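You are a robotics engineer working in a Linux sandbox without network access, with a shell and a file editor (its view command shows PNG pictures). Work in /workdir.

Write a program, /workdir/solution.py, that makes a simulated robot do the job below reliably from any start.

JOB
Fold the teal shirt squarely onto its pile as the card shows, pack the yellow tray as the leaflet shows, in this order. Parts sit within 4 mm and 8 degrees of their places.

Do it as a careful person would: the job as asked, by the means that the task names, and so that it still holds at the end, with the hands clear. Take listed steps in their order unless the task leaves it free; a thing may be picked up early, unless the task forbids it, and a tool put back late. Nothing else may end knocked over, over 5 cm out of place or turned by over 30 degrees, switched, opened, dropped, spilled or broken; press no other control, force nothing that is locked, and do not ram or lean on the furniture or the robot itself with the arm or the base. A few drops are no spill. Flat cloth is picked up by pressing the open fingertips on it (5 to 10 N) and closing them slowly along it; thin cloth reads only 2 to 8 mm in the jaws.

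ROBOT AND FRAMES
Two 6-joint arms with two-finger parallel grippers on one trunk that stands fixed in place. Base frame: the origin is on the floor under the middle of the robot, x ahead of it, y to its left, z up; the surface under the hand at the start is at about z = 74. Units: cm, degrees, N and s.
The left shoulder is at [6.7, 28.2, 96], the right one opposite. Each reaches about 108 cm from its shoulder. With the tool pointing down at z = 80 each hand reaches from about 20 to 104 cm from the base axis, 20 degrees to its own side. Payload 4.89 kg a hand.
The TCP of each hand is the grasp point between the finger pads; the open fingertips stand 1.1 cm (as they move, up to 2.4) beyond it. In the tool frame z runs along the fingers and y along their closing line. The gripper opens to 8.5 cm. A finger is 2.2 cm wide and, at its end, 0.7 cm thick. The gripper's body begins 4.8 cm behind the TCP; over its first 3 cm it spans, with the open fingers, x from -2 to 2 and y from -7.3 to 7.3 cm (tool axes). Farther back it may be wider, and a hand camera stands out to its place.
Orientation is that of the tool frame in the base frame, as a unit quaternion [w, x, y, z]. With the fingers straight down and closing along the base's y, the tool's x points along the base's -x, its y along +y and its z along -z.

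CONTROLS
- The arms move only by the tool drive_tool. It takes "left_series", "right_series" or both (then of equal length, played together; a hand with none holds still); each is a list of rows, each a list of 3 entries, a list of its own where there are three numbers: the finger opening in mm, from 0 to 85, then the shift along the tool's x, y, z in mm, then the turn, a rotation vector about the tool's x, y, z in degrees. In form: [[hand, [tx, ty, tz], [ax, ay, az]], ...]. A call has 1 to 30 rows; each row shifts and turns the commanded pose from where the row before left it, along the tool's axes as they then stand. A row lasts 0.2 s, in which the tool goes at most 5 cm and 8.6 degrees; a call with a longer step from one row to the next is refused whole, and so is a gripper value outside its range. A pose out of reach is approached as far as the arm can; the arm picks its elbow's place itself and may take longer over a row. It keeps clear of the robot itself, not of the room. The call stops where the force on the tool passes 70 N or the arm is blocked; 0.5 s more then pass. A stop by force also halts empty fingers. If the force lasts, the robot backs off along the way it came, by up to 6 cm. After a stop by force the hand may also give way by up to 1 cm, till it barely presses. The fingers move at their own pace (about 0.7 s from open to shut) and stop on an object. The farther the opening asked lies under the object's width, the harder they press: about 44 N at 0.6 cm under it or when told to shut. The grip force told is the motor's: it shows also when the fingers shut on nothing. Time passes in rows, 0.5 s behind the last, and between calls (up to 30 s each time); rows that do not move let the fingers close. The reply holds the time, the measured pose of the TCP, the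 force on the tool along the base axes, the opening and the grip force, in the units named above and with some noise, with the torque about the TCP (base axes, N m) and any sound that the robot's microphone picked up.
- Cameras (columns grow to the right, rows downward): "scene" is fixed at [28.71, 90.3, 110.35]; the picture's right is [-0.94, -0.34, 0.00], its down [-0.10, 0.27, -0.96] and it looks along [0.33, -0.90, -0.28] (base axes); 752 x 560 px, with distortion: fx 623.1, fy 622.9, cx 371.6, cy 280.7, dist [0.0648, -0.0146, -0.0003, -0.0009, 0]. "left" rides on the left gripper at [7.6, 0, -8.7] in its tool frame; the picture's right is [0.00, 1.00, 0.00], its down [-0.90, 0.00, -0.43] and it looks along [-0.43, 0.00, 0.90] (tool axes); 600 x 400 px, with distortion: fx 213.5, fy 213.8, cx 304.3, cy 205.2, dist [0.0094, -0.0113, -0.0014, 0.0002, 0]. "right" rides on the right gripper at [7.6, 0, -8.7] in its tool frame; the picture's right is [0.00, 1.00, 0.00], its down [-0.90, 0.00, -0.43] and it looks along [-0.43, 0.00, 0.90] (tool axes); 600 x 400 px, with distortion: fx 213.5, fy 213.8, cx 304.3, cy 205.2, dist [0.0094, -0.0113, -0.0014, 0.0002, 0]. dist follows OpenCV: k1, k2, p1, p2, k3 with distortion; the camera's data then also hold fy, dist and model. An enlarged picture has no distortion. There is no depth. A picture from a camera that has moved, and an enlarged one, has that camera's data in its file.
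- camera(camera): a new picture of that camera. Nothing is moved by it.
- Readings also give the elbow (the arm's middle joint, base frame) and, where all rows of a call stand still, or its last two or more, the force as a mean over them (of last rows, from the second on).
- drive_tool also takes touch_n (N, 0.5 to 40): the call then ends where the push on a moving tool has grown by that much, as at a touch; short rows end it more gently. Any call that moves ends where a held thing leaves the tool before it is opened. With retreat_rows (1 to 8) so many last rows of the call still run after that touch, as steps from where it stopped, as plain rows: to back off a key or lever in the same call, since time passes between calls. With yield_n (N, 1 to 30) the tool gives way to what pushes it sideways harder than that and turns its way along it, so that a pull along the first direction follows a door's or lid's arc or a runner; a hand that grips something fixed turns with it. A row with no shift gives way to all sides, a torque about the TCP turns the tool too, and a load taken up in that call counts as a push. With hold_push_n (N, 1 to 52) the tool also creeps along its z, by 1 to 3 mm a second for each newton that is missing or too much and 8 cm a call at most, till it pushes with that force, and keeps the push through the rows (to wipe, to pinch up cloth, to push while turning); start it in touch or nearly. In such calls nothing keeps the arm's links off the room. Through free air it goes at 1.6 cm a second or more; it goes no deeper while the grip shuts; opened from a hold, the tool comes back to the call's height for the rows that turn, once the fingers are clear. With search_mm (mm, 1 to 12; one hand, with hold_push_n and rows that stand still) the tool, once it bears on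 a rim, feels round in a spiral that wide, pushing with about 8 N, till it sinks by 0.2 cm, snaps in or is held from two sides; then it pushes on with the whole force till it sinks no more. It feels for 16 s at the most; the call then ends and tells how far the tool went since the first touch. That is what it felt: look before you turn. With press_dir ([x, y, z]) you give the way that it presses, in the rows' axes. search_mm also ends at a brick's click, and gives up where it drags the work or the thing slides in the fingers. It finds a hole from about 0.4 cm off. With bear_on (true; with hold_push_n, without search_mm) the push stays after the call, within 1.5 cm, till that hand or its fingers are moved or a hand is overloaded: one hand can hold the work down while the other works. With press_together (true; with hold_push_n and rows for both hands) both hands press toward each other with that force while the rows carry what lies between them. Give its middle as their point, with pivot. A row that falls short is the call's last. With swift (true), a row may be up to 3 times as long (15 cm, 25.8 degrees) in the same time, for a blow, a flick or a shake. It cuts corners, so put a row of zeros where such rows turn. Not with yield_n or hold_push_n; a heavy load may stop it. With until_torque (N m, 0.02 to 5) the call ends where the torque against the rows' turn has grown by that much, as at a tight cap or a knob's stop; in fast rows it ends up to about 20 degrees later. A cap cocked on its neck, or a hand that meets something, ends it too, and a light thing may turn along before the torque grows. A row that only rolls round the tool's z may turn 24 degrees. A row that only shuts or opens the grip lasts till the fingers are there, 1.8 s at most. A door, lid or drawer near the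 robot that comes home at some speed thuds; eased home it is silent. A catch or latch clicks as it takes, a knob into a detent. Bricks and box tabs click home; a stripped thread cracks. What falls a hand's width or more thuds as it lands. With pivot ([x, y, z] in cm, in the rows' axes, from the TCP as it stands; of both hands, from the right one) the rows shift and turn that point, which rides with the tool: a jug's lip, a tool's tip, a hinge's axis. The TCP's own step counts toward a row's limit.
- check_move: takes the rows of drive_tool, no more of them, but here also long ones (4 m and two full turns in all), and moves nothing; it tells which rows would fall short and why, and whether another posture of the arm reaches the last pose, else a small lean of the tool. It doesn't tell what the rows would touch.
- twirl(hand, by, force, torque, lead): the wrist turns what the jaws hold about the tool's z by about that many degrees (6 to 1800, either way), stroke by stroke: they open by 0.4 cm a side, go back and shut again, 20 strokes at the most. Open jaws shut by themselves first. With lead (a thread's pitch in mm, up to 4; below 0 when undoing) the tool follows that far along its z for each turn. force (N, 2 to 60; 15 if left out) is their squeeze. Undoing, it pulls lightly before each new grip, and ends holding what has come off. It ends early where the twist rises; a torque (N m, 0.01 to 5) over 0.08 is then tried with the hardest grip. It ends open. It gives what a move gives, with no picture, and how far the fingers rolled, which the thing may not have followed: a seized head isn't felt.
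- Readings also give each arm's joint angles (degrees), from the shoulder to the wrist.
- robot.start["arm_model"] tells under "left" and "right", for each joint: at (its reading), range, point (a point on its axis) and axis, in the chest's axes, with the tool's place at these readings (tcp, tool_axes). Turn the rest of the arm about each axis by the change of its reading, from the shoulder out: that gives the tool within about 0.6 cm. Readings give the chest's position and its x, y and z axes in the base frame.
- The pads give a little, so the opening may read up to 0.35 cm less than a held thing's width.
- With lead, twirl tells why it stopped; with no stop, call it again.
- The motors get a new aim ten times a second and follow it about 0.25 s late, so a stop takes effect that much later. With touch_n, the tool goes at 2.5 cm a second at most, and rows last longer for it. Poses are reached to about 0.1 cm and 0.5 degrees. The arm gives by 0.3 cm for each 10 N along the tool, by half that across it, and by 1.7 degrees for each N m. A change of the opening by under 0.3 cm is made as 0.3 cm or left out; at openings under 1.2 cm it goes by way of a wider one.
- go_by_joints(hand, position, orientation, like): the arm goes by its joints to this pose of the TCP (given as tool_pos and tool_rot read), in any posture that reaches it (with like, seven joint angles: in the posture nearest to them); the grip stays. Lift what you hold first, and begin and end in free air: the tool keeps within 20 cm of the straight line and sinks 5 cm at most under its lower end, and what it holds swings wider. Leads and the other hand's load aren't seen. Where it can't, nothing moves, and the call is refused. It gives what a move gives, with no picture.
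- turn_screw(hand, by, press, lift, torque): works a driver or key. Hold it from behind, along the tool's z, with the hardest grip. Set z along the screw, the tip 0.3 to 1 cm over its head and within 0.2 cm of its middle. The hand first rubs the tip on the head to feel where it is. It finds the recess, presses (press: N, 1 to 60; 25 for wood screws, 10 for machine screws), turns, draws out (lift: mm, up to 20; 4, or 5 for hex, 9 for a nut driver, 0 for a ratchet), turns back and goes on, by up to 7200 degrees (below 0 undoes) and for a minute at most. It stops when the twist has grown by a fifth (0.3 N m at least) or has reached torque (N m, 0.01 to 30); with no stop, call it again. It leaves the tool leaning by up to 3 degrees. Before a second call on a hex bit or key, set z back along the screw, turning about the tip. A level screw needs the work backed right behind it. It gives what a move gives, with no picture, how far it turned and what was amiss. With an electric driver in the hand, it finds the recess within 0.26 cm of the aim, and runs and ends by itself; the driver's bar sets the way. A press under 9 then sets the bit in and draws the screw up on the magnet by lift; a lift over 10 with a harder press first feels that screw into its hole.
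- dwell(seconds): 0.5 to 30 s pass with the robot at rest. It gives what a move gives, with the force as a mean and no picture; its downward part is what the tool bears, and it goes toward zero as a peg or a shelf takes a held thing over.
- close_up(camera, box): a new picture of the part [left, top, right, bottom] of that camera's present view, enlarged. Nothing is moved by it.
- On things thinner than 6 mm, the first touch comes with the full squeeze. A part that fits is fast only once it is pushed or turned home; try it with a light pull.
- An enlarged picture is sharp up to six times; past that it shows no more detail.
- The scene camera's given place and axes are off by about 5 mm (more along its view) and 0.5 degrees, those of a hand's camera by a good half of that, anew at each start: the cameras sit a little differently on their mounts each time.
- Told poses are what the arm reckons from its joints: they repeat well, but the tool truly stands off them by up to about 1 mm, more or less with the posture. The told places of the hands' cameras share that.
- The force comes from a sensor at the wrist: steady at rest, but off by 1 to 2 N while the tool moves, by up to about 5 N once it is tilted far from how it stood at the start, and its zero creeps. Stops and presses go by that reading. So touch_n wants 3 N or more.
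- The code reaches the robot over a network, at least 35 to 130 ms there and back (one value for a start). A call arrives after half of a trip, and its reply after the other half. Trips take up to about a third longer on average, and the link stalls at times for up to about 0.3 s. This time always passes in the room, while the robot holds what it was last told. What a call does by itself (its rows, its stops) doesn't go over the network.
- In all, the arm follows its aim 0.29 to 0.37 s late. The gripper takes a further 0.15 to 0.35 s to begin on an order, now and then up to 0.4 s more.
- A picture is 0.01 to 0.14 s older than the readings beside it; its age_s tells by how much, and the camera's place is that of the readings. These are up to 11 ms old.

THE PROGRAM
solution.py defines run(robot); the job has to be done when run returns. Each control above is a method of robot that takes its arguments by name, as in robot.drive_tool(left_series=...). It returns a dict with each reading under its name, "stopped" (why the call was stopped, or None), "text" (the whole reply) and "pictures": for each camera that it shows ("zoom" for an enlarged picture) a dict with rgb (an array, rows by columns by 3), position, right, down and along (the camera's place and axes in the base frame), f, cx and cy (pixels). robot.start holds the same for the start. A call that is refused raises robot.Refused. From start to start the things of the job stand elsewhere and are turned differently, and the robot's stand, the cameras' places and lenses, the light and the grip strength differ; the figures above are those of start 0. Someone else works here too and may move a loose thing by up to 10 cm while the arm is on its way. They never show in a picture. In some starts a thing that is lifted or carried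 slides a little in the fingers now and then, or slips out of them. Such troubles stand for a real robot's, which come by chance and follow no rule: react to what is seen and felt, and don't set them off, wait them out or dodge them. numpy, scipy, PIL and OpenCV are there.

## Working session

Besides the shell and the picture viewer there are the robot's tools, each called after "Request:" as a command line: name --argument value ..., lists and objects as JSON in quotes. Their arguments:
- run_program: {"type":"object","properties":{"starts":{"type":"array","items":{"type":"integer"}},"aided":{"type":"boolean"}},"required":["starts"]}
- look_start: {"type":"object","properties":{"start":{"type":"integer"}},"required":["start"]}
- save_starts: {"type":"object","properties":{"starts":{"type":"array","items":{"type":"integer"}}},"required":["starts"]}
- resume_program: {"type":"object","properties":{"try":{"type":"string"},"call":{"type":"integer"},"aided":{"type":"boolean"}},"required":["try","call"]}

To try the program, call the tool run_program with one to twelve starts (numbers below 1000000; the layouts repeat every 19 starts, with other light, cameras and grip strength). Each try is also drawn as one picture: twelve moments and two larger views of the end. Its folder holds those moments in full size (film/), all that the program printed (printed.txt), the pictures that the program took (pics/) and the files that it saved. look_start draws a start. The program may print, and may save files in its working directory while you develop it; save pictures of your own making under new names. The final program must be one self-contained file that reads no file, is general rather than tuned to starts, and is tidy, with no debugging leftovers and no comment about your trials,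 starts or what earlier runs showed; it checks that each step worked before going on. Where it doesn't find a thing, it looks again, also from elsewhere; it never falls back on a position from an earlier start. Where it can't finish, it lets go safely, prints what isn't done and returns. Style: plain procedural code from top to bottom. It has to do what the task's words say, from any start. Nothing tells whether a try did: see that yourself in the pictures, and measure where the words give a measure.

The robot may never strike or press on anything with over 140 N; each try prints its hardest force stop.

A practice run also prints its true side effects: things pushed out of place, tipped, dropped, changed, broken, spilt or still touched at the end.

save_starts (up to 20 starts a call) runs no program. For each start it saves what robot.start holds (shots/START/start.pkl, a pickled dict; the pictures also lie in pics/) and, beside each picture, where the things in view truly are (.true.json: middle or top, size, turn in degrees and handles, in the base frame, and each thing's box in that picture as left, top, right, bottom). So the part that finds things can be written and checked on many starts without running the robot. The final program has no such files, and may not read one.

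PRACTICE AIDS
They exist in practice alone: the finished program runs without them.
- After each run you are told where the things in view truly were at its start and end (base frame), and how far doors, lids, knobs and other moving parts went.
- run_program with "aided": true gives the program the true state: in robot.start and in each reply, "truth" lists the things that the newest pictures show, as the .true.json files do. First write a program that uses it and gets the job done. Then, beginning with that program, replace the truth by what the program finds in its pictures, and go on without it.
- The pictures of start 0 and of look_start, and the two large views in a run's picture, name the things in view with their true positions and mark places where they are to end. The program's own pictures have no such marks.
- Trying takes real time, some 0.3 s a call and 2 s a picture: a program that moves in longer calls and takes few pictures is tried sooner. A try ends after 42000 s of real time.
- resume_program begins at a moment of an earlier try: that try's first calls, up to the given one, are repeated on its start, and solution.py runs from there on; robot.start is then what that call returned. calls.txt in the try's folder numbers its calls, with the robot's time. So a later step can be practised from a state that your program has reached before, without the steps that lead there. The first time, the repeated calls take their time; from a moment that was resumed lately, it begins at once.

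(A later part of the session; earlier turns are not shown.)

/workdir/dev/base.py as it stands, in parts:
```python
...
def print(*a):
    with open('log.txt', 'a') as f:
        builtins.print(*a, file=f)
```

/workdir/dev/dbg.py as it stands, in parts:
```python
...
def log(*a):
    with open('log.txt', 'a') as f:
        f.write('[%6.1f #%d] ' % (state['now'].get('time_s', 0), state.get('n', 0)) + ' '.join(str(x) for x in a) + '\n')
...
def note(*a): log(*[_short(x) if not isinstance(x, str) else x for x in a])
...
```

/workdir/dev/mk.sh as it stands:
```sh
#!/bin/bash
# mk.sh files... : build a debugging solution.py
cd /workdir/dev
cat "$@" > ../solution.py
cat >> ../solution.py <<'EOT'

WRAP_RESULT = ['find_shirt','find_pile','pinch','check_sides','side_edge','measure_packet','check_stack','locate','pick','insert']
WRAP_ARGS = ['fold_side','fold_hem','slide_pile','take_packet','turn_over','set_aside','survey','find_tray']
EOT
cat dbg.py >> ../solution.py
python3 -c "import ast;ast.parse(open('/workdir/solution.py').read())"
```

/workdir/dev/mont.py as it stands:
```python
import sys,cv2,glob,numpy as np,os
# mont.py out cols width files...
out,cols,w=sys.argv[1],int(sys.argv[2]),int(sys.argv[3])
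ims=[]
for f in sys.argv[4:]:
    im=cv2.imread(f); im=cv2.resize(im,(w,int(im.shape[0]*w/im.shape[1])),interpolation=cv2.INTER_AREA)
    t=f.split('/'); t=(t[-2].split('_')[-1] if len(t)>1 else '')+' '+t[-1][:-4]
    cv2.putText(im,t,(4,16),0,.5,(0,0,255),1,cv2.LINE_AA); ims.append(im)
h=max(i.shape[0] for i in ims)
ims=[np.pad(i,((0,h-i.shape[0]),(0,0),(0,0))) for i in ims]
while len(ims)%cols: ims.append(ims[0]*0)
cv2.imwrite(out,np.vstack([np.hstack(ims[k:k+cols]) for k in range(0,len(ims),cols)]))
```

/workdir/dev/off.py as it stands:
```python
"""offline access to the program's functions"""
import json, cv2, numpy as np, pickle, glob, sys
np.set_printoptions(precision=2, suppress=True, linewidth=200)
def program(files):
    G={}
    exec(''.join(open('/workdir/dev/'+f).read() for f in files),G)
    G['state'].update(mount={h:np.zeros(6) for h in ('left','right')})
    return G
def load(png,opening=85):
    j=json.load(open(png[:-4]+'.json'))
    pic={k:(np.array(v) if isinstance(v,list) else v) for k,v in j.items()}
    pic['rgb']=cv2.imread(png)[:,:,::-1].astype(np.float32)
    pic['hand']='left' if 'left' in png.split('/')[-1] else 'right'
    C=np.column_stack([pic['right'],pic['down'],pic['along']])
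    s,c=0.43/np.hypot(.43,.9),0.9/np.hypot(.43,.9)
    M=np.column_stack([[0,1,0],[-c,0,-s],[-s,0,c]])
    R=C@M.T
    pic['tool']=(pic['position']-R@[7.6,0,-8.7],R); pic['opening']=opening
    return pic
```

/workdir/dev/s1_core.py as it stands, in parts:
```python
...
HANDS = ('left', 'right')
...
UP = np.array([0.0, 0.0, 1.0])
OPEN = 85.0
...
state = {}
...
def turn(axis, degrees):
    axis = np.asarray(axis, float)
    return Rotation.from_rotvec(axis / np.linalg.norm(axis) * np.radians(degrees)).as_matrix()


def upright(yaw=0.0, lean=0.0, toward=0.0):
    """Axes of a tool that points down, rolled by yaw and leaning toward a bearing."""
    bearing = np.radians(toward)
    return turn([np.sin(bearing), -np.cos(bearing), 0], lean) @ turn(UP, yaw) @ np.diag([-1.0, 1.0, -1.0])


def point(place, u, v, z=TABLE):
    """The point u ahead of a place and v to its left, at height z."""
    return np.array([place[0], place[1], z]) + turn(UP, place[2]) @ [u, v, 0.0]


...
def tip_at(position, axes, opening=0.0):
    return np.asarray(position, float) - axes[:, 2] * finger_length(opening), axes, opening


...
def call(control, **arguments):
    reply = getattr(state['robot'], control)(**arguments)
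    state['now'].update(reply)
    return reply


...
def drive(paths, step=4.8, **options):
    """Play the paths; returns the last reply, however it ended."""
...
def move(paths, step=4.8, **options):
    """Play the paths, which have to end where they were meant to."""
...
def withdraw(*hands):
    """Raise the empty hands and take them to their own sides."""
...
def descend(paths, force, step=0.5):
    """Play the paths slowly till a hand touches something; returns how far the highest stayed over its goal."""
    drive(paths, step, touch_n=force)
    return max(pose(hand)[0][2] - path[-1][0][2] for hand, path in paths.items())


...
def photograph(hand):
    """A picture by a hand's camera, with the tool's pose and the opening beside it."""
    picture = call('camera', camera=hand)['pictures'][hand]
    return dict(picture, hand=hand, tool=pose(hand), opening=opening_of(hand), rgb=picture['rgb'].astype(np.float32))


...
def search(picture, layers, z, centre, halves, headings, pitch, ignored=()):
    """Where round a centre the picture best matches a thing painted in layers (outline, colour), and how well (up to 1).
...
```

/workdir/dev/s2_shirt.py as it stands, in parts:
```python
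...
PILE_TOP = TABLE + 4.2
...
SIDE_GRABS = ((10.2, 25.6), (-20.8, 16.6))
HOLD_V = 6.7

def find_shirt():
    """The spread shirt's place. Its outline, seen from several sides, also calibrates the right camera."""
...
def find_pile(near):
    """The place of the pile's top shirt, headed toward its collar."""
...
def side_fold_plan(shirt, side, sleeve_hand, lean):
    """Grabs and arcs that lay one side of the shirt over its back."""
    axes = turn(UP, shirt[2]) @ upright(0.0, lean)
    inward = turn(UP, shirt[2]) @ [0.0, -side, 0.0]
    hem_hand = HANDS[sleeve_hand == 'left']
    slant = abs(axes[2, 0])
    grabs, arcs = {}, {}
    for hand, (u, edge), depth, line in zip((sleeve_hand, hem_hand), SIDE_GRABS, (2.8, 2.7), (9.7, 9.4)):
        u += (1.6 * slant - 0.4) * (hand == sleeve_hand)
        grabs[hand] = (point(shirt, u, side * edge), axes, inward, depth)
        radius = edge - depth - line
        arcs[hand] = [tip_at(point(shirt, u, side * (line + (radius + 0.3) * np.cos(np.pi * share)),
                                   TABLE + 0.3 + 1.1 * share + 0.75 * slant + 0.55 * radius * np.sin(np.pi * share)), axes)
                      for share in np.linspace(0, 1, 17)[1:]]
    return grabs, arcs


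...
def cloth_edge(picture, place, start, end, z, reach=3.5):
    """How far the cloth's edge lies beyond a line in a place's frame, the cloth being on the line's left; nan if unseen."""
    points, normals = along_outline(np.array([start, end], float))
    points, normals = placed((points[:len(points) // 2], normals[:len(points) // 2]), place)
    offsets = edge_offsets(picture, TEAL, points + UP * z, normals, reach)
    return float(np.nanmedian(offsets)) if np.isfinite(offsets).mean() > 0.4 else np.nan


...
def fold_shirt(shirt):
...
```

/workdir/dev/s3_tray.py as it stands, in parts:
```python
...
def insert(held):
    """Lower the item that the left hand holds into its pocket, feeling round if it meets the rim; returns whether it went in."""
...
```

View /workdir/tmp/m.png

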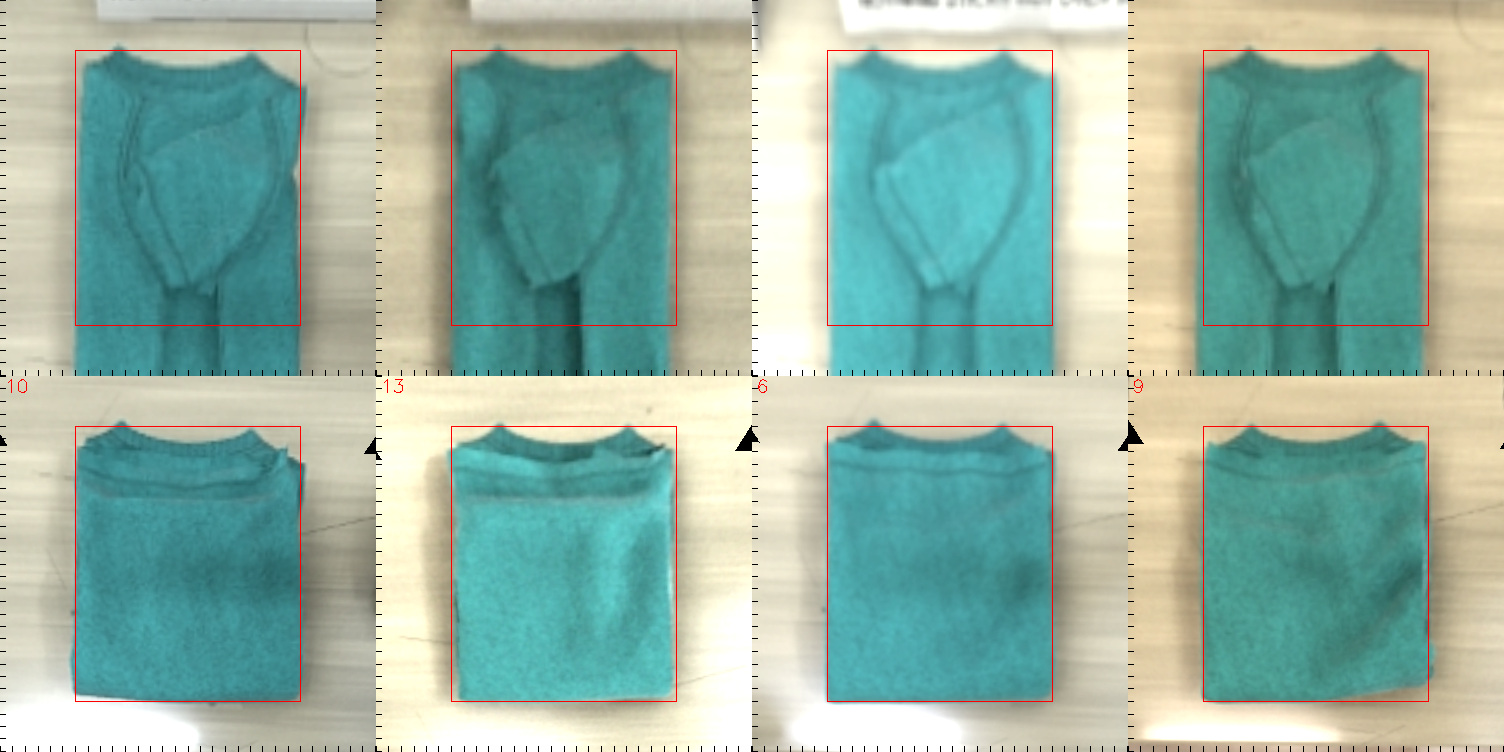

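```bash
cd /workdir; python3 - <<'EOT'
import pickle
T=pickle.load(open('/workdir/tmp/allT.pkl','rb'))
k=list(T)[3]
for x in T[k]: print(x, T[k][x])
EOT
ls runs/018_start6/pics | tail -5; ls runs/018_start6/film; ls runs/018_start6/pics/*.true.json 2>/dev/null | head -3; tail -5 runs/018_start6/calls.txt
```

```text
teal sports shirt {'name': 'teal sports shirt', 'centre': [67.4, 5.0, 74.2], 'corners': [[44.3, -11.7, 74.2], [78.9, -20.2, 74.3], [78.9, 30.2, 74.3], [44.3, 21.6, 74.2]], 'top_z': 74.8, 'own_corners': [[44.3, -11.7, 74.2], [44.3, 21.6, 74.2], [78.9, 30.2, 74.3], [78.9, -20.2, 74.3]], 'lies_open': 1.0, 'neck': [87.7, 5.0, 74.2], 'box': [-46, 23, 224, 260]}
sports tray {'name': 'sports tray', 'centre': [56.1, 39.2, 74.6], 'size': [17.0, 18.6, 1.3], 'yaw': 25.0, 'tilt': 0, 'foot_top_z': [74.0, 75.3], 'box': [173, 24, 318, 175]}
sock roll {'name': 'sock roll', 'centre': [73.9, 37.7, 75.7], 'size': [8.2, 4.6, 3.4], 'yaw': 88.0, 'tilt': 0, 'foot_top_z': [74.0, 77.4], 'box': [229, 193, 271, 218]}
wristband {'name': 'wristband', 'centre': [75.2, 49.0, 75.6], 'size': [4.4, 4.4, 3.2], 'yaw': 49.0, 'tilt': 0, 'foot_top_z': [74.0, 77.2], 'box': [295, 198, 316, 223]}
pin tin {'name': 'pin tin', 'centre': [73.2, 60.9, 75.3], 'size': [3.8, 3.8, 2.6], 'yaw': -150.0, 'tilt': 0, 'foot_top_z': [74.0, 76.6], 'box': [353, 191, 374, 211]}
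swim cap box {'name': 'swim cap box', 'centre': [82.6, 36.4, 75.3], 'size': [7.5, 4.8, 2.6], 'yaw': 150.0, 'tilt': 0, 'foot_top_z': [74.0, 76.6], 'box': [234, 220, 267, 259]}
lace packet {'name': 'lace packet', 'centre': [82.6, -42.4, 75.2], 'size': [7.0, 3.6, 2.4], 'yaw': 26.0, 'tilt': 0, 'foot_top_z': [74.0, 76.4], 'box': [-47, 234, -41, 247]}
whistle box {'name': 'whistle box', 'centre': [83.1, -29.8, 75.3], 'size': [5.6, 3.4, 2.6], 'yaw': -91.0, 'tilt': 0, 'foot_top_z': [74.0, 76.6], 'box': [-41, 229, -7, 249]}
folded sports shirt {'name': 'folded sports shirt', 'centre': [60.9, -31.8, 75.0], 'size': [18.9, 22.9, 2.1], 'yaw': -87.0, 'tilt': 0, 'foot_top_z': [73.8, 76.2], 'box': [-48, 147, -30, 191]}
tray leaflet {'name': 'tray leaflet', 'centre': [98.9, 44.3, 87.3], 'size': [42.0, 19.3, 26.5], 'yaw': -89.0, 'tilt': 0, 'foot_top_z': [74.0, 100.5], 'box': [148, 258, 394, 439]}
383_left.png
392_left.json
392_left.png
394_left.json
394_left.png
00_0s.png
01_27s.png
02_50s.png
03_87s.png
04_114s.png
05_145s.png
06_187s.png
07_242s.png
08_300s.png
09_393s.png
10_486s.png
11_596s.png
346 592.6 s drive_tool
347 592.7 s camera
348 593.7 s drive_tool
349 593.8 s camera
350 596.1 s drive_tool
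```

```bash
cd /workdir; cat > dev/t_stack.py <<'EOT'


def eye_pose(eye, yaw=0.0, lean=0.0):
    axes = upright(yaw) @ turn([0, 1, 0], lean)
    return np.array(eye) - axes @ [7.6, 0.0, -8.7], axes, OPEN


def run(robot):
    state.update(robot=robot, now=dict(robot.start), grip={hand: OPEN for hand in HANDS},
                 mount={hand: np.zeros(6) for hand in HANDS}, things={}, packed=[])
    call('dwell', seconds=0.5)
    state['mount']['right'] = np.array(MOUNT)
    pile = np.array(PILE_AT)
    z = PILE_TOP + 1.2
    out = {}
    for name, (u, v), lines in (('left', (0, 9.7), [((u + 1.5, 9.1), (u - 1.5, 9.1)) for u in (7.5, 5, 2, -2, -5, -8)]),
                                ('right', (0, -9.7), [((u - 1.5, -9.1), (u + 1.5, -9.1)) for u in (7.5, 5, 2, -2, -5, -8)]),
                                ('near', (-11.3, 0), [((-11.1, v + 1.5), (-11.1, v - 1.5)) for v in (6, 3, 0, -3, -6)]),
                                ('far', (10.3, 0), [((9.9, v - 1.0), (9.9, v + 1.0)) for v in (7.5, 5.2, 0, -5.2, -7.5)])):
        move({'right': [eye_pose(point(pile, u, v, 104.0), pile[2], 12)]})
        picture = photograph('right')
        note('EDGE', name, np.array([cloth_edge(picture, pile, a, b, z) for a, b in lines]))
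    move({'right': [eye_pose(point(pile, 0, 0, 104.0), pile[2], 12)]})
    picture = photograph('right')
    note('EDGE', 'mid', np.array([cloth_edge(picture, pile, a, b, z) for a, b in [((u + 1.5, 9.1), (u - 1.5, 9.1)) for u in (7.5, 5, 2, -2, -5, -8)]]),
         np.array([cloth_edge(picture, pile, a, b, z) for a, b in [((u - 1.5, -9.1), (u + 1.5, -9.1)) for u in (7.5, 5, 2, -2, -5, -8)]]))
    axes = turn(UP, pile[2] - 90) @ upright(180, 0) 
    for yaw in (-90, 0):
        ax = turn(UP, pile[2] + yaw) @ turn([0, -1, 0], 62) @ upright(0)
        eye = point(np.r_[pile[:2], pile[2] + yaw], -26, 0, 92)
        drive({'right': [(eye - ax @ [7.6, 0, -8.7], ax, OPEN)]})
        photograph('right')
    note('TRUTH', str([t for t in state['now'].get('truth', []) if 'shirt' in t['name']]))
EOT
cat > dev/mkstack.py <<'EOT'
import sys,re,subprocess
d=f'/workdir/runs/{sys.argv[1]}'
t=open(d+'/log.txt').read()
m=re.search(r'> turn_over \(\[.*?\], \[(.*?)\]\)',t); c=re.search(r'#(\d+)\] < check_stack',t)
mt=re.findall(r"'right': array\(\[(.*?)\]\)",t)[-1]
open('/workdir/dev/k.py','w').write(f"PILE_AT={[float(x) for x in m.group(1).split()]}\nMOUNT=[{mt}]\n")
subprocess.run('./mk.sh s1_core.py s2_shirt.py t_stack.py k.py',shell=True,cwd='/workdir/dev')
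print('call',c.group(1))
EOT
python3 dev/mkstack.py 018_start6; sed -n 100,108p runs/018_start6/calls.txt
```

```text
call 106
100 194.7 s drive_tool
101 201.4 s drive_tool
102 205.9 s drive_tool
103 207.8 s drive_tool
104 211.4 s drive_tool
105 214.6 s drive_tool
106 214.7 s camera
107 216.6 s drive_tool
108 219.5 s drive_tool
```

Request:
resume_program --try "018_start6" --call 106 --aided true

```text
start 6: the program ran to its end; ended at 231 s after 15 calls; force stops 0; side effects: none; picture: runs/019_start6/film.png
truly, at the start (base frame, cm): teal sports shirt middle [77.4, 5.0, 74.2], its own corners (two of the hem, then the upper outer ends) [[54.2, -11.7, 74.2], [54.3, 21.6, 74.2], [88.9, 30.2, 74.3], [88.9, -20.3, 74.3]], the middle of its top edge [97.7, 5.0, 74.2], 100% lying open; sports tray middle [65.2, 51.7, 74.6], turned 103.0 degrees; sock roll middle [87.5, 37.8, 75.7], turned -2.0 degrees; wristband middle [82.1, 53.6, 75.6], turned 107.0 degrees; pin tin middle [58.2, 24.8, 75.3], turned -48.0 degrees; swim cap box middle [92.1, 52.4, 75.3], turned -91.0 degrees; lace packet middle [92.9, -23.8, 75.2], turned -160.0 degrees; whistle box middle [87.4, -35.5, 75.3], turned 149.0 degrees; folded sports shirt middle [69.1, -32.1, 77.1], turned -94.0 degrees; folded sports shirt middle [68.9, -32.2, 75.0], turned -96.0 degrees
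truly, at the end (base frame, cm): teal sports shirt middle [67.3, -32.1, 79.5], its own corners (two of the hem, then the upper outer ends) [[75.2, -27.4, 78.3], [73.5, -38.0, 80.0], [72.7, -28.4, 80.4], [72.8, -35.3, 79.7]], the middle of its top edge [78.9, -33.8, 78.3], 29% lying open; sports tray middle [65.2, 51.7, 74.6], turned 103.0 degrees; sock roll middle [87.5, 37.8, 75.7], turned -2.0 degrees; wristband middle [82.1, 53.6, 75.6], turned 107.0 degrees; pin tin middle [61.3, 30.9, 75.3], turned -48.0 degrees; swim cap box middle [92.1, 52.4, 75.3], turned -91.0 degrees; lace packet middle [92.9, -23.8, 75.2], turned -160.0 degrees; whistle box middle [87.4, -35.5, 75.3], turned 149.0 degrees; folded sports shirt middle [69.1, -32.1, 77.1], turned -94.0 degrees; folded sports shirt middle [68.9, -32.2, 75.0], turned -96.0 degrees
```

```bash
cd /workdir; grep -E "EDGE|TRUTH|NOTE|Error" runs/019_start6/log.txt | cut -c1-900; python3 dev/mont.py tmp/m.png 3 600 $(ls runs/019_start6/pics/*right.png | tail -6)
```

```text
[ 217.3 #3] EDGE left [ 0.76  0.67  0.39  0.07 -0.06 -0.16]
[ 220.0 #5] EDGE right [ 1.31  1.23  0.94  0.45  0.16 -0.12]
[ 222.5 #7] EDGE near [0.21 0.43 0.81 0.97 0.9 ]
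[ 224.3 #9] EDGE far [0.31 1.15 0.68 1.35 0.83]
[ 225.9 #11] EDGE mid [ 1.    1.03  0.94  0.23 -0.15 -0.27] [1.27 1.73 1.45 0.89 0.53 0.35]
[ 231.2 #14] NOTE  ["right hand out of reach, approached as far as the arm can: row 4 (row 4: the arm would meet the robot's body; short by 0.8 cm and 3.0 degrees)"]
[ 231.2 #15] TRUTH [{'name': 'teal sports shirt', 'centre': [67.3, -32.1, 79.5], 'corners': [[77.4, -42.9, 78.5], [78.6, -22.7, 79.3], [58.4, -22.8, 79.4], [56.6, -40.0, 80.6]], 'top_z': 81.7, 'own_corners': [[75.2, -27.4, 78.3], [73.5, -38.0, 80.0], [72.7, -28.4, 80.4], [72.8, -35.3, 79.7]], 'lies_open': 0.29, 'neck': [78.9, -33.8, 78.3]}, {'name': 'folded sports shirt', 'centre': [69.1, -32.1, 77.1], 'size': [18.9, 22.9, 2.1], 'yaw': -94.0, 'tilt': 0, 'foot_top_z': [76.1, 78.2]}, {'name': 'folded sports shirt', 'centre': [68.9, -32.2, 75.0], 'size': [18.9, 22.9, 2.1], 'yaw': -96.0, 'tilt': 0, 'foot_top_z': [73.8, 76.2]}]
```

View /workdir/tmp/m.png

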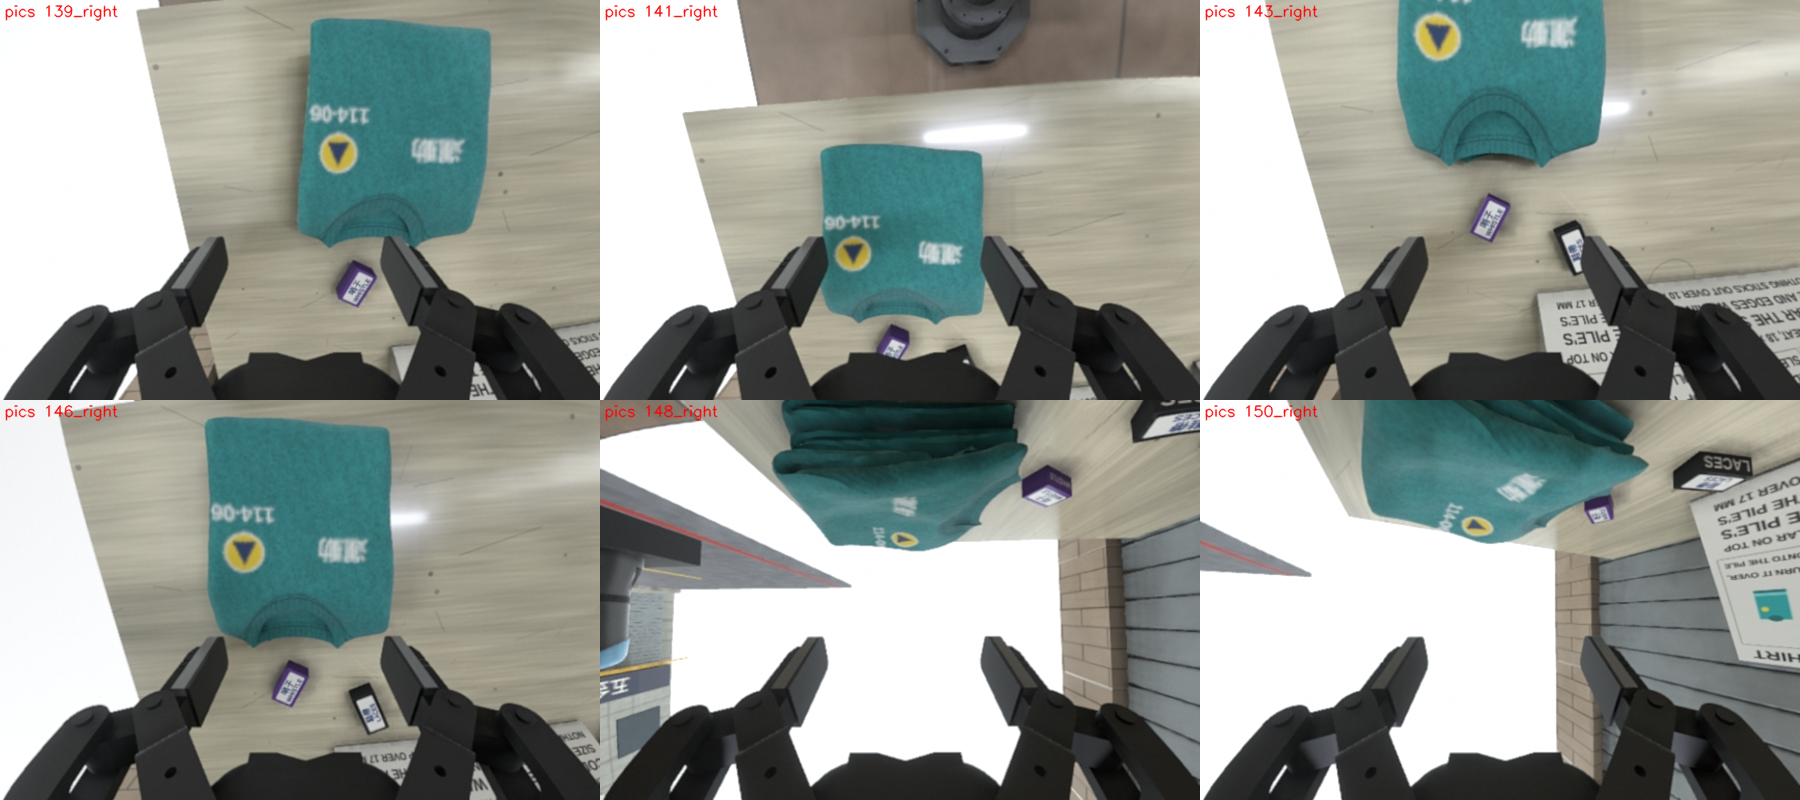

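```bash
cd /workdir/dev; sed -i 's/for hand, (u, edge), depth, line in zip((sleeve_hand, hem_hand), SIDE_GRABS, (2.8, 2.7), (9.7, 9.4)):/for hand, (u, edge), depth, line in zip((sleeve_hand, hem_hand), SIDE_GRABS, (2.8, 2.7), FOLD_LINES):/; s/^HOLD_V = 6.7/FOLD_LINES = (9.7, 9.4)\nHOLD_V = 6.7/' s2_shirt.py
cat > t_shirt.py <<'EOT'


def run(robot):
    state.update(robot=robot, now=dict(robot.start), grip={hand: OPEN for hand in HANDS},
                 mount={hand: np.zeros(6) for hand in HANDS}, things={}, packed=[])
    withdraw(*HANDS)
    shirt = state['things']['shirt'] = find_shirt()
    state['table'] = np.r_[shirt[:2], 0.0]
    find_pile(point(shirt, -10.0, -39.0))
    fold_shirt(shirt)
EOT
cat >> dbg.py <<'EOT'
def _shirt_truth(name):
    f = globals()[name]
    def g(*a):
        r = None
        try:
            r = f(*a)
            return r
        finally:
            T = state['now'].get('truth', [])
            sh = [t for t in T if t['name'] == 'teal sports shirt']; pl = sorted([t for t in T if t['name'].startswith('folded')], key=lambda t: -t['centre'][2])
            if sh:
                if name == 'check_stack' and pl: o, yaw, z = pl[0]['centre'], pl[0]['yaw'] + 90, 78.2
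                else: o, yaw, z = point(a[0] if r is None else r, 11, 0), a[0][2], 74.0
                loc = lambda p: ((np.array(p) - [o[0], o[1], z]) @ turn(UP, yaw)).round(1).tolist()
                c = sorted([loc(p) for p in sh[0]['corners']], key=lambda p: (p[0] < 0, p[1] < 0))
                log('SHIRT', name, 'top %.1f' % (sh[0]['top_z'] - z), 'mid', loc(sh[0]['centre']), 'corners', c, 'own', [loc(p) for p in sh[0]['own_corners']], 'neck', loc(sh[0]['neck']))
    globals()[name] = g
for _n in ('measure_packet', 'check_stack'):
    if _n in globals(): _shirt_truth(_n)
EOT
echo 'FOLD_LINES = (8.9, 9.5)' > k.py; ./mk.sh s1_core.py s2_shirt.py t_shirt.py k.py
```

```text
(no output)
```

Request:
run_program --starts '[9,10,22,2]' --aided true

```text
start 9: the program ran to its end; ended at 168 s after 67 calls; force stops 0; side effects: none; picture: runs/020_start9/film.png
truly, at the start (base frame, cm): teal sports shirt middle [75.2, -4.1, 74.2], its own corners (two of the hem, then the upper outer ends) [[52.7, -21.5, 74.2], [51.5, 11.7, 74.2], [85.7, 21.5, 74.4], [87.5, -28.9, 74.3]], the middle of its top edge [95.5, -3.4, 74.2], 100% lying open; sports tray middle [67.2, 22.6, 74.6], turned -84.0 degrees; sock roll middle [93.7, 26.3, 75.7], turned -49.0 degrees; wristband middle [70.3, 49.6, 75.6], turned -157.0 degrees; pin tin middle [79.0, 39.3, 75.3], turned 170.0 degrees; swim cap box middle [83.4, 48.7, 75.3], turned 52.0 degrees; lace packet middle [86.2, -49.4, 75.2], turned -80.0 degrees; whistle box middle [98.9, -45.1, 75.3], turned 170.0 degrees
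truly, at the end (base frame, cm): teal sports shirt middle [64.9, -44.6, 79.5], its own corners (two of the hem, then the upper outer ends) [[72.7, -40.5, 78.3], [72.8, -49.2, 78.5], [69.3, -37.8, 80.6], [70.2, -49.4, 79.9]], the middle of its top edge [76.3, -42.1, 78.3], 27% lying open; sports tray middle [67.2, 22.6, 74.6], turned -84.0 degrees; sock roll middle [93.7, 26.3, 75.7], turned -49.0 degrees; wristband middle [70.3, 49.6, 75.6], turned -157.0 degrees; pin tin middle [79.0, 39.3, 75.3], turned 170.0 degrees; swim cap box middle [83.4, 48.7, 75.3], turned 52.0 degrees; lace packet middle [86.2, -49.4, 75.2], turned -80.0 degrees; whistle box middle [98.9, -45.1, 75.3], turned 170.0 degrees; folded sports shirt middle [66.5, -44.4, 77.1], turned -82.0 degrees; folded sports shirt middle [66.5, -43.6, 75.0], turned -84.0 degrees
EXC NameError("name 'YELLOW' is not defined")

start 10: the program ran to its end; ended at 180 s after 72 calls; force stops 0; side effects: sk pile was pushed out of place; picture: runs/020_start10/film.png
truly, at the start (base frame, cm): teal sports shirt middle [82.4, -5.0, 74.2], its own corners (two of the hem, then the upper outer ends) [[59.2, -21.7, 74.2], [59.3, 11.6, 74.2], [93.9, 20.2, 74.3], [93.9, -30.3, 74.3]], the middle of its top edge [102.7, -5.0, 74.2], 100% lying open; sports tray middle [68.6, 31.2, 74.6], turned -100.0 degrees; sock roll middle [83.7, 22.3, 75.7], turned -83.0 degrees; wristband middle [95.9, 41.2, 75.6], turned -166.0 degrees; pin tin middle [85.5, 45.3, 75.3], turned -91.0 degrees; swim cap box middle [95.9, 30.7, 75.3], turned -67.0 degrees; lace packet middle [98.0, -40.7, 75.2], turned 120.0 degrees; whistle box middle [99.9, -55.8, 75.3], turned -79.0 degrees; folded sports shirt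 middle [74.9, -44.2, 77.1], turned -109.0 degrees; folded sports shirt middle [74.8, -43.6, 75.0], turned -112.0 degrees
truly, at the end (base frame, cm): teal sports shirt middle [73.5, -31.7, 79.5], its own corners (two of the hem, then the upper outer ends) [[81.8, -31.3, 78.5], [79.2, -37.9, 79.4], [79.2, -30.1, 79.7], [76.1, -37.9, 79.6]], the middle of its top edge [85.7, -35.6, 78.3], 28% lying open; sports tray middle [68.6, 31.2, 74.6], turned -100.0 degrees; sock roll middle [83.7, 22.3, 75.7], turned -83.0 degrees; wristband middle [95.9, 41.2, 75.6], turned -166.0 degrees; pin tin middle [85.5, 45.3, 75.3], turned -91.0 degrees; swim cap box middle [95.9, 30.7, 75.3], turned -67.0 degrees; lace packet middle [98.0, -40.7, 75.2], turned 120.0 degrees; whistle box middle [99.9, -55.8, 75.3], turned -79.0 degrees; folded sports shirt middle [75.8, -32.6, 77.1], turned -109.0 degrees; folded sports shirt middle [75.7, -32.6, 75.0], turned -109.0 degrees
EXC NameError("name 'YELLOW' is not defined")

start 22: the program ran to its end; ended at 156 s after 67 calls; force stops 0; side effects: none; picture: runs/020_start22/film.png
truly, at the start (base frame, cm): teal sports shirt middle [67.4, 5.0, 74.2], its own corners (two of the hem, then the upper outer ends) [[44.2, -11.7, 74.2], [44.3, 21.6, 74.2], [78.9, 30.2, 74.3], [78.9, -20.3, 74.3]], the middle of its top edge [87.7, 5.0, 74.2], 100% lying open; sports tray middle [56.1, 39.1, 74.6], turned 25.0 degrees; sock roll middle [73.9, 37.7, 75.7], turned 88.0 degrees; wristband middle [75.2, 49.0, 75.6], turned 49.0 degrees; pin tin middle [73.3, 60.8, 75.3], turned -150.0 degrees; swim cap box middle [82.6, 36.4, 75.3], turned 150.0 degrees; lace packet middle [82.6, -42.5, 75.2], turned 26.0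 degrees; whistle box middle [83.0, -29.9, 75.3], turned -91.0 degrees; folded sports shirt middle [60.9, -32.5, 77.1], turned -84.0 degrees; folded sports shirt middle [60.9, -31.8, 75.0], turned -87.0 degrees; tray leaflet middle [98.9, 44.2, 87.3], turned -89.0 degrees
truly, at the end (base frame, cm): teal sports shirt middle [58.6, -32.8, 79.7], its own corners (two of the hem, then the upper outer ends) [[67.4, -29.2, 78.5], [66.5, -37.2, 78.8], [62.2, -26.1, 80.2], [62.9, -38.5, 81.1]], the middle of its top edge [70.4, -31.2, 78.3], 26% lying open; sports tray middle [56.1, 39.1, 74.6], turned 25.0 degrees; sock roll middle [73.9, 37.7, 75.7], turned 88.0 degrees; wristband middle [75.2, 49.0, 75.6], turned 49.0 degrees; pin tin middle [73.3, 60.8, 75.3], turned -150.0 degrees; swim cap box middle [82.6, 36.4, 75.3], turned 150.0 degrees; lace packet middle [82.6, -42.5, 75.2], turned 26.0 degrees; whistle box middle [83.0, -29.9, 75.3], turned -91.0 degrees; folded sports shirt middle [60.9, -32.5, 77.1], turned -84.0 degrees; folded sports shirt middle [60.9, -31.8, 75.0], turned -87.0 degrees
EXC NameError("name 'YELLOW' is not defined")

start 2: the program ran to its end; ended at 168 s after 69 calls; force stops 0; side effects: none; picture: runs/020_start2/film.png
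truly, at the start (base frame, cm): teal sports shirt middle [77.4, 0.0, 74.2], its own corners (two of the hem, then the upper outer ends) [[54.2, -16.7, 74.2], [54.3, 16.6, 74.2], [88.9, 25.2, 74.3], [88.9, -25.3, 74.3]], the middle of its top edge [97.7, 0.0, 74.2], 100% lying open; sports tray middle [61.9, 47.6, 74.6], turned -10.0 degrees; sock roll middle [78.1, 49.6, 75.7], turned 24.0 degrees; wristband middle [91.3, 46.7, 75.6], turned 16.0 degrees; pin tin middle [74.9, 32.5, 75.3], turned -3.0 degrees; swim cap box middle [88.4, 34.5, 75.3], turned -14.0 degrees; lace packet middle [87.7, -32.0, 75.2], turned 57.0 degrees; whistle box middle [83.9, -41.2, 75.3], turned -115.0 degrees
truly, at the end (base frame, cm): teal sports shirt middle [64.1, -42.5, 79.6], its own corners (two of the hem, then the upper outer ends) [[70.5, -38.7, 78.3], [71.3, -48.2, 78.8], [69.3, -38.2, 80.3], [69.2, -46.2, 79.7]], the middle of its top edge [76.3, -41.7, 78.3], 29% lying open; sports tray middle [61.9, 47.6, 74.6], turned -10.0 degrees; sock roll middle [78.1, 49.6, 75.7], turned 24.0 degrees; wristband middle [91.3, 46.7, 75.6], turned 16.0 degrees; pin tin middle [74.9, 32.5, 75.3], turned -3.0 degrees; swim cap box middle [88.4, 34.5, 75.3], turned -14.0 degrees; lace packet middle [87.7, -32.0, 75.2], turned 57.0 degrees; whistle box middle [83.9, -41.2, 75.3], turned -115.0 degrees; folded sports shirt middle [65.5, -42.6, 77.1], turned -86.0 degrees; folded sports shirt middle [65.6, -42.1, 75.0], turned -89.0 degrees
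EXC NameError("name 'YELLOW' is not defined")
```

```bash
cd /workdir; grep -h SHIRT runs/020_*/log.txt | cut -c14-330
```

```text
SHIRT measure_packet top 4.2 mid [-1.2, 0.1, 1.4] corners [[10.7, 7.7, 0.5], [10.4, -7.7, 0.7], [-10.3, 8.2, 3.1], [-10.9, -8.2, 1.5]] own [[9.1, -3.1, 1.0], [9.2, 3.3, 1.1], [1.0, -2.8, 0.8], [0.6, 6.0, 1.7]] neck [10.7, 0.4, 0.2]
SHIRT check_stack top 3.6 mid [-2.5, 0.1, 1.3] corners [[9.2, 9.5, 0.7], [10.4, -7.8, 0.7], [-12.0, 7.6, 1.8], [-12.4, -8.0, 2.6]] own [[5.2, 3.2, 0.3], [4.9, -3.9, 1.2], [2.4, 3.5, 1.5], [2.0, -4.9, 1.4]] neck [10.3, 0.4, 0.1]
SHIRT measure_packet top 4.1 mid [-1.0, 0.0, 1.3] corners [[10.4, 8.2, 1.1], [9.9, -8.6, 0.9], [-11.1, 8.5, 1.8], [-9.7, -8.7, 2.8]] own [[8.7, -2.6, 0.8], [8.7, 4.9, 1.6], [1.4, -2.1, 1.0], [1.9, 5.9, 1.5]] neck [10.8, 0.3, 0.2]
SHIRT check_stack top 4.0 mid [-1.4, 0.2, 1.4] corners [[9.4, 10.2, 0.1], [10.2, -8.8, 0.2], [-11.3, 8.5, 2.1], [-10.7, -8.5, 2.5]] own [[5.3, 3.5, 0.1], [5.4, -6.0, 0.6], [4.1, 4.1, 2.1], [3.4, -3.8, 1.5]] neck [10.8, 0.1, 0.1]
SHIRT measure_packet top 3.3 mid [-1.1, 0.0, 1.2] corners [[10.3, 7.6, 0.4], [10.1, -7.8, 0.6], [-11.0, 7.9, 0.7], [-10.2, -8.6, 0.5]] own [[10.3, -2.0, 0.5], [9.9, 3.2, 0.6], [1.2, -4.9, 1.6], [1.1, 7.9, 1.7]] neck [10.3, 0.4, 0.2]
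SHIRT check_stack top 4.0 mid [-2.3, -0.1, 1.5] corners [[8.7, 9.2, 0.6], [9.6, -7.8, 0.7], [-12.0, 7.6, 2.3], [-11.7, -8.2, 2.5]] own [[6.8, 2.6, 0.3], [5.1, -5.3, 0.6], [2.0, 6.2, 2.0], [1.4, -6.2, 2.9]] neck [9.6, 0.3, 0.1]
SHIRT measure_packet top 3.9 mid [-1.1, 0.0, 1.2] corners [[10.3, 8.0, 0.8], [10.0, -8.3, 0.5], [-10.8, 8.4, 2.2], [-10.6, -8.3, 0.3]] own [[9.7, -2.5, 0.8], [8.4, 4.3, 1.2], [0.6, -6.1, 1.5], [1.4, 7.2, 1.5]] neck [10.5, -0.1, 0.2]
SHIRT check_stack top 3.4 mid [-1.6, 0.0, 1.3] corners [[8.7, 10.0, 0.4], [9.9, -8.2, 0.8], [-11.6, 8.1, 1.1], [-11.5, -8.2, 2.4]] own [[6.7, 3.0, 0.1], [5.6, -5.6, 0.3], [3.7, 6.1, 2.4], [3.0, -5.5, 1.7]] neck [10.0, 0.9, 0.1]
```

```bash
cd /workdir; cat > dev/t_stack.py <<'EOT'


def eye_pose(eye, yaw=0.0, lean=0.0):
    axes = upright(yaw) @ turn([0, 1, 0], lean)
    return np.array(eye) - axes @ [7.6, 0.0, -8.7], axes, OPEN


def stereo(pile, tag):
    pictures = []
    for u, v in ((-1, -6), (-1, 6), (6, 5), (6, -5), (2, 0)):
        move({'right': [eye_pose(point(pile, u, v, 103.0), pile[2], 6)]})
        pictures.append(photograph('right'))
    import pickle
    pickle.dump((pile, state['mount'], pictures), open(tag + '.pkl', 'wb'))
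    note('TRUTH', tag, str([t for t in state['now'].get('truth', []) if 'teal' in t['name']]))


def run(robot):
    state.update(robot=robot, now=dict(robot.start), grip={hand: OPEN for hand in HANDS},
                 mount={hand: np.zeros(6) for hand in HANDS}, things={}, packed=[])
    call('dwell', seconds=0.5)
    state['mount']['right'] = np.array(MOUNT)
    pile = np.array(PILE_AT)
    stereo(pile, 'a')
    call('dwell', seconds=20)
    photograph('right')
    note('TRUTH', 'wait', str([t for t in state['now'].get('truth', []) if 'teal' in t['name']]))
    axes = upright(pile[2])
    for u, v in ((-8.5, -4.5), (-8.5, 4.5), (0, -4.5), (0, 4.5)):
        top = point(pile, u, v, PILE_TOP)
        move({'right': [tip_at(top + UP * 6, axes, 40.0)]})
        note('short', descend({'right': [tip_at(top, axes, 40.0)]}, 10), state['now']['right_force'])
        call('dwell', seconds=1)
        note('force', state['now']['right_force'])
        move({'right': [tip_at(top + UP * 6, axes, 40.0)]})
    stereo(pile, 'b')
EOT
sed -i "s/c=re.search(r'#(\\\\d+)\\\\] < check_stack',t)/c=re.search(r'#(\\\\d+)\\\\] SHIRT check_stack',t)/" dev/mkstack.py; cat dev/mkstack.py | sed -n 4p; python3 dev/mkstack.py 020_start22
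cat > dev/height.py <<'EOT'
import sys,pickle; sys.path.insert(0,'/workdir/dev')
from off import *
G=program(['s1_core.py','s2_shirt.py'])
def height(f,z0=77.0,z1=83.0):
    pile,mount,pics=pickle.load(open(f,'rb')); G['state']['mount']=mount
    zs=np.arange(z0,z1,0.1); costs=[]
    for z in zs:
        pts=G['grid'](pile,14,12,z,0.08); S=[]
        for p in pics:
            g=G['sample'](p,pts)[...,1]; ok=np.isfinite(g); g=np.nan_to_num(g)
            g=cv2.GaussianBlur(g,(0,0),1.2)-cv2.GaussianBlur(g,(0,0),5)
            g=g/np.sqrt(cv2.GaussianBlur(g*g,(0,0),6)+.01)
            g[cv2.erode(ok.astype(np.uint8),np.ones((15,15)))==0]=np.nan; S.append(g)
        v=np.nan_to_num(np.nanvar(S,0,ddof=1),nan=1.0)
        costs.append(cv2.GaussianBlur(v.astype(np.float32),(0,0),7))
    H=zs[np.argmin(costs,0)]
    rgb=np.nan_to_num(G['sample'](pics[-1],G['grid'](pile,14,12,(z0+z1)/2,0.08)))
    return H,rgb
ims=[]
for f in sys.argv[1:]:
    H,rgb=height(f)
    teal=(rgb@[-1,.5,.5])>25
    print(f,np.percentile(H[teal]-78.2,[5,25,50,75,90,98]))
    c=cv2.applyColorMap(np.clip((H-78.2)/4.5*255,0,255).astype(np.uint8),cv2.COLORMAP_JET); c[~teal]=0
    c=c[::-1,::-1].copy(); Hf=H[::-1,::-1]
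    for r in range(40,330,32):
        for k in range(40,280,36): cv2.putText(c,'%.1f'%(Hf[r,k]-78.2),(k-12,r+4),0,.35,(0,0,0),1)
    ims+= [rgb[::-1,::-1,::-1].astype(np.uint8),c]
cv2.imwrite('/workdir/tmp/m.png',cv2.resize(np.hstack(ims),None,fx=1.4,fy=1.4))
EOT
```

```text
m=re.search(r'> turn_over \(\[.*?\], \[(.*?)\]\)',t); c=re.search(r'#(\d+)\] SHIRT check_stack',t)
call 67
```

Request:
resume_program --try "020_start22" --call 67 --aided true

```text
start 22: the program ran to its end; ended at 221 s after 39 calls; force stops 0; side effects: none; picture: runs/021_start22/film.png
truly, at the start (base frame, cm): teal sports shirt middle [67.4, 5.0, 74.2], its own corners (two of the hem, then the upper outer ends) [[44.2, -11.7, 74.2], [44.3, 21.6, 74.2], [78.9, 30.2, 74.3], [78.9, -20.3, 74.3]], the middle of its top edge [87.7, 5.0, 74.2], 100% lying open; sports tray middle [56.1, 39.1, 74.6], turned 25.0 degrees; sock roll middle [73.9, 37.7, 75.7], turned 88.0 degrees; wristband middle [75.2, 49.0, 75.6], turned 49.0 degrees; pin tin middle [73.3, 60.8, 75.3], turned -150.0 degrees; swim cap box middle [82.6, 36.4, 75.3], turned 150.0 degrees; lace packet middle [82.6, -42.5, 75.2], turned 26.0 degrees; whistle box middle [83.0, -29.9, 75.3], turned -91.0 degrees; folded sports shirt middle [60.9, -32.5, 77.1], turned -84.0 degrees; folded sports shirt middle [60.9, -31.8, 75.0], turned -87.0 degrees; tray leaflet middle [98.9, 44.2, 87.3], turned -89.0 degrees
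truly, at the end (base frame, cm): teal sports shirt middle [58.5, -32.8, 79.4], its own corners (two of the hem, then the upper outer ends) [[67.4, -29.2, 78.4], [66.7, -37.3, 78.6], [62.3, -26.1, 79.9], [63.0, -38.6, 80.3]], the middle of its top edge [70.3, -31.2, 78.3], 26% lying open; sports tray middle [56.1, 39.1, 74.6], turned 25.0 degrees; sock roll middle [73.9, 37.7, 75.7], turned 88.0 degrees; wristband middle [75.2, 49.0, 75.6], turned 49.0 degrees; pin tin middle [73.3, 60.8, 75.3], turned -150.0 degrees; swim cap box middle [82.6, 36.4, 75.3], turned 150.0 degrees; lace packet middle [82.6, -42.5, 75.2], turned 26.0 degrees; whistle box middle [83.0, -29.9, 75.3], turned -91.0 degrees; folded sports shirt middle [60.9, -32.5, 77.1], turned -84.0 degrees; folded sports shirt middle [60.9, -31.8, 75.0], turned -87.0 degrees; folding card middle [100.2, -15.5, 87.3], turned -89.0 degrees
```

```bash
cd /workdir; grep -E "TRUTH|NOTE|Error|short|force" runs/021_start22/log.txt | cut -c1-260; python3 dev/height.py runs/021_start22/a.pkl runs/021_start22/b.pkl 2>&1 | grep -v Warn
```

```text
[ 164.0 #11] TRUTH a [{'name': 'teal sports shirt', 'centre': [58.6, -32.8, 79.7], 'corners': [[50.1, -41.9, 80.7], [71.3, -39.3, 78.9], [68.6, -22.4, 78.8], [48.2, -26.2, 80.5]], 'top_z': 82.2, 'own_corners': [[67.4, -29.2, 78.5], [66.5, -37.2, 78.8], [62.2, 
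[ 184.7 #13] TRUTH wait [{'name': 'teal sports shirt', 'centre': [58.6, -32.8, 79.7], 'corners': [[50.1, -41.9, 80.7], [71.3, -39.3, 78.9], [68.6, -22.4, 78.8], [48.2, -26.2, 80.5]], 'top_z': 82.2, 'own_corners': [[67.4, -29.2, 78.5], [66.5, -37.2, 78.8], [62.
[ 189.8 #15] NOTE stopped in row 13 (right hand): the force on the tool changed by as much as was asked; the []
[ 189.8 #15] short 0.77 (-0.30, 0.60, 4.70)
[ 191.4 #16] force (0.10, 0.10, 3.00)
[ 196.9 #19] NOTE stopped in row 12 (right hand): the force on the tool changed by as much as was asked; the []
[ 196.9 #19] short 0.79 (-0.50, 0.30, 3.70)
[ 198.5 #20] force (-0.70, 0.20, 3.60)
[ 204.3 #23] NOTE stopped in row 13 (right hand): the force on the tool changed by as much as was asked; the []
[ 204.3 #23] short 1.10 (0.10, -0.10, 4.70)
[ 205.9 #24] force (-0.20, 0.10, 4.30)
[ 211.4 #27] NOTE stopped in row 12 (right hand): the force on the tool changed by as much as was asked; the []
[ 211.4 #27] short 0.93 (-0.40, -0.10, 3.80)
[ 213.0 #28] force (0.40, -0.80, 3.70)
[ 220.7 #39] TRUTH b [{'name': 'teal sports shirt', 'centre': [58.5, -32.8, 79.4], 'corners': [[49.8, -41.9, 79.9], [71.2, -39.3, 78.8], [68.5, -22.4, 79.1], [48.1, -25.9, 80.2]], 'top_z': 81.4, 'own_corners': [[67.4, -29.2, 78.4], [66.7, -37.3, 78.6], [62.3, 
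  v=np.nan_to_num(np.nanvar(S,0,ddof=1),nan=1.0)
runs/021_start22/a.pkl [0.3 2.  2.5 3.  3.3 4. ]
runs/021_start22/b.pkl [0.4 1.8 2.1 2.6 2.8 3.1]
```

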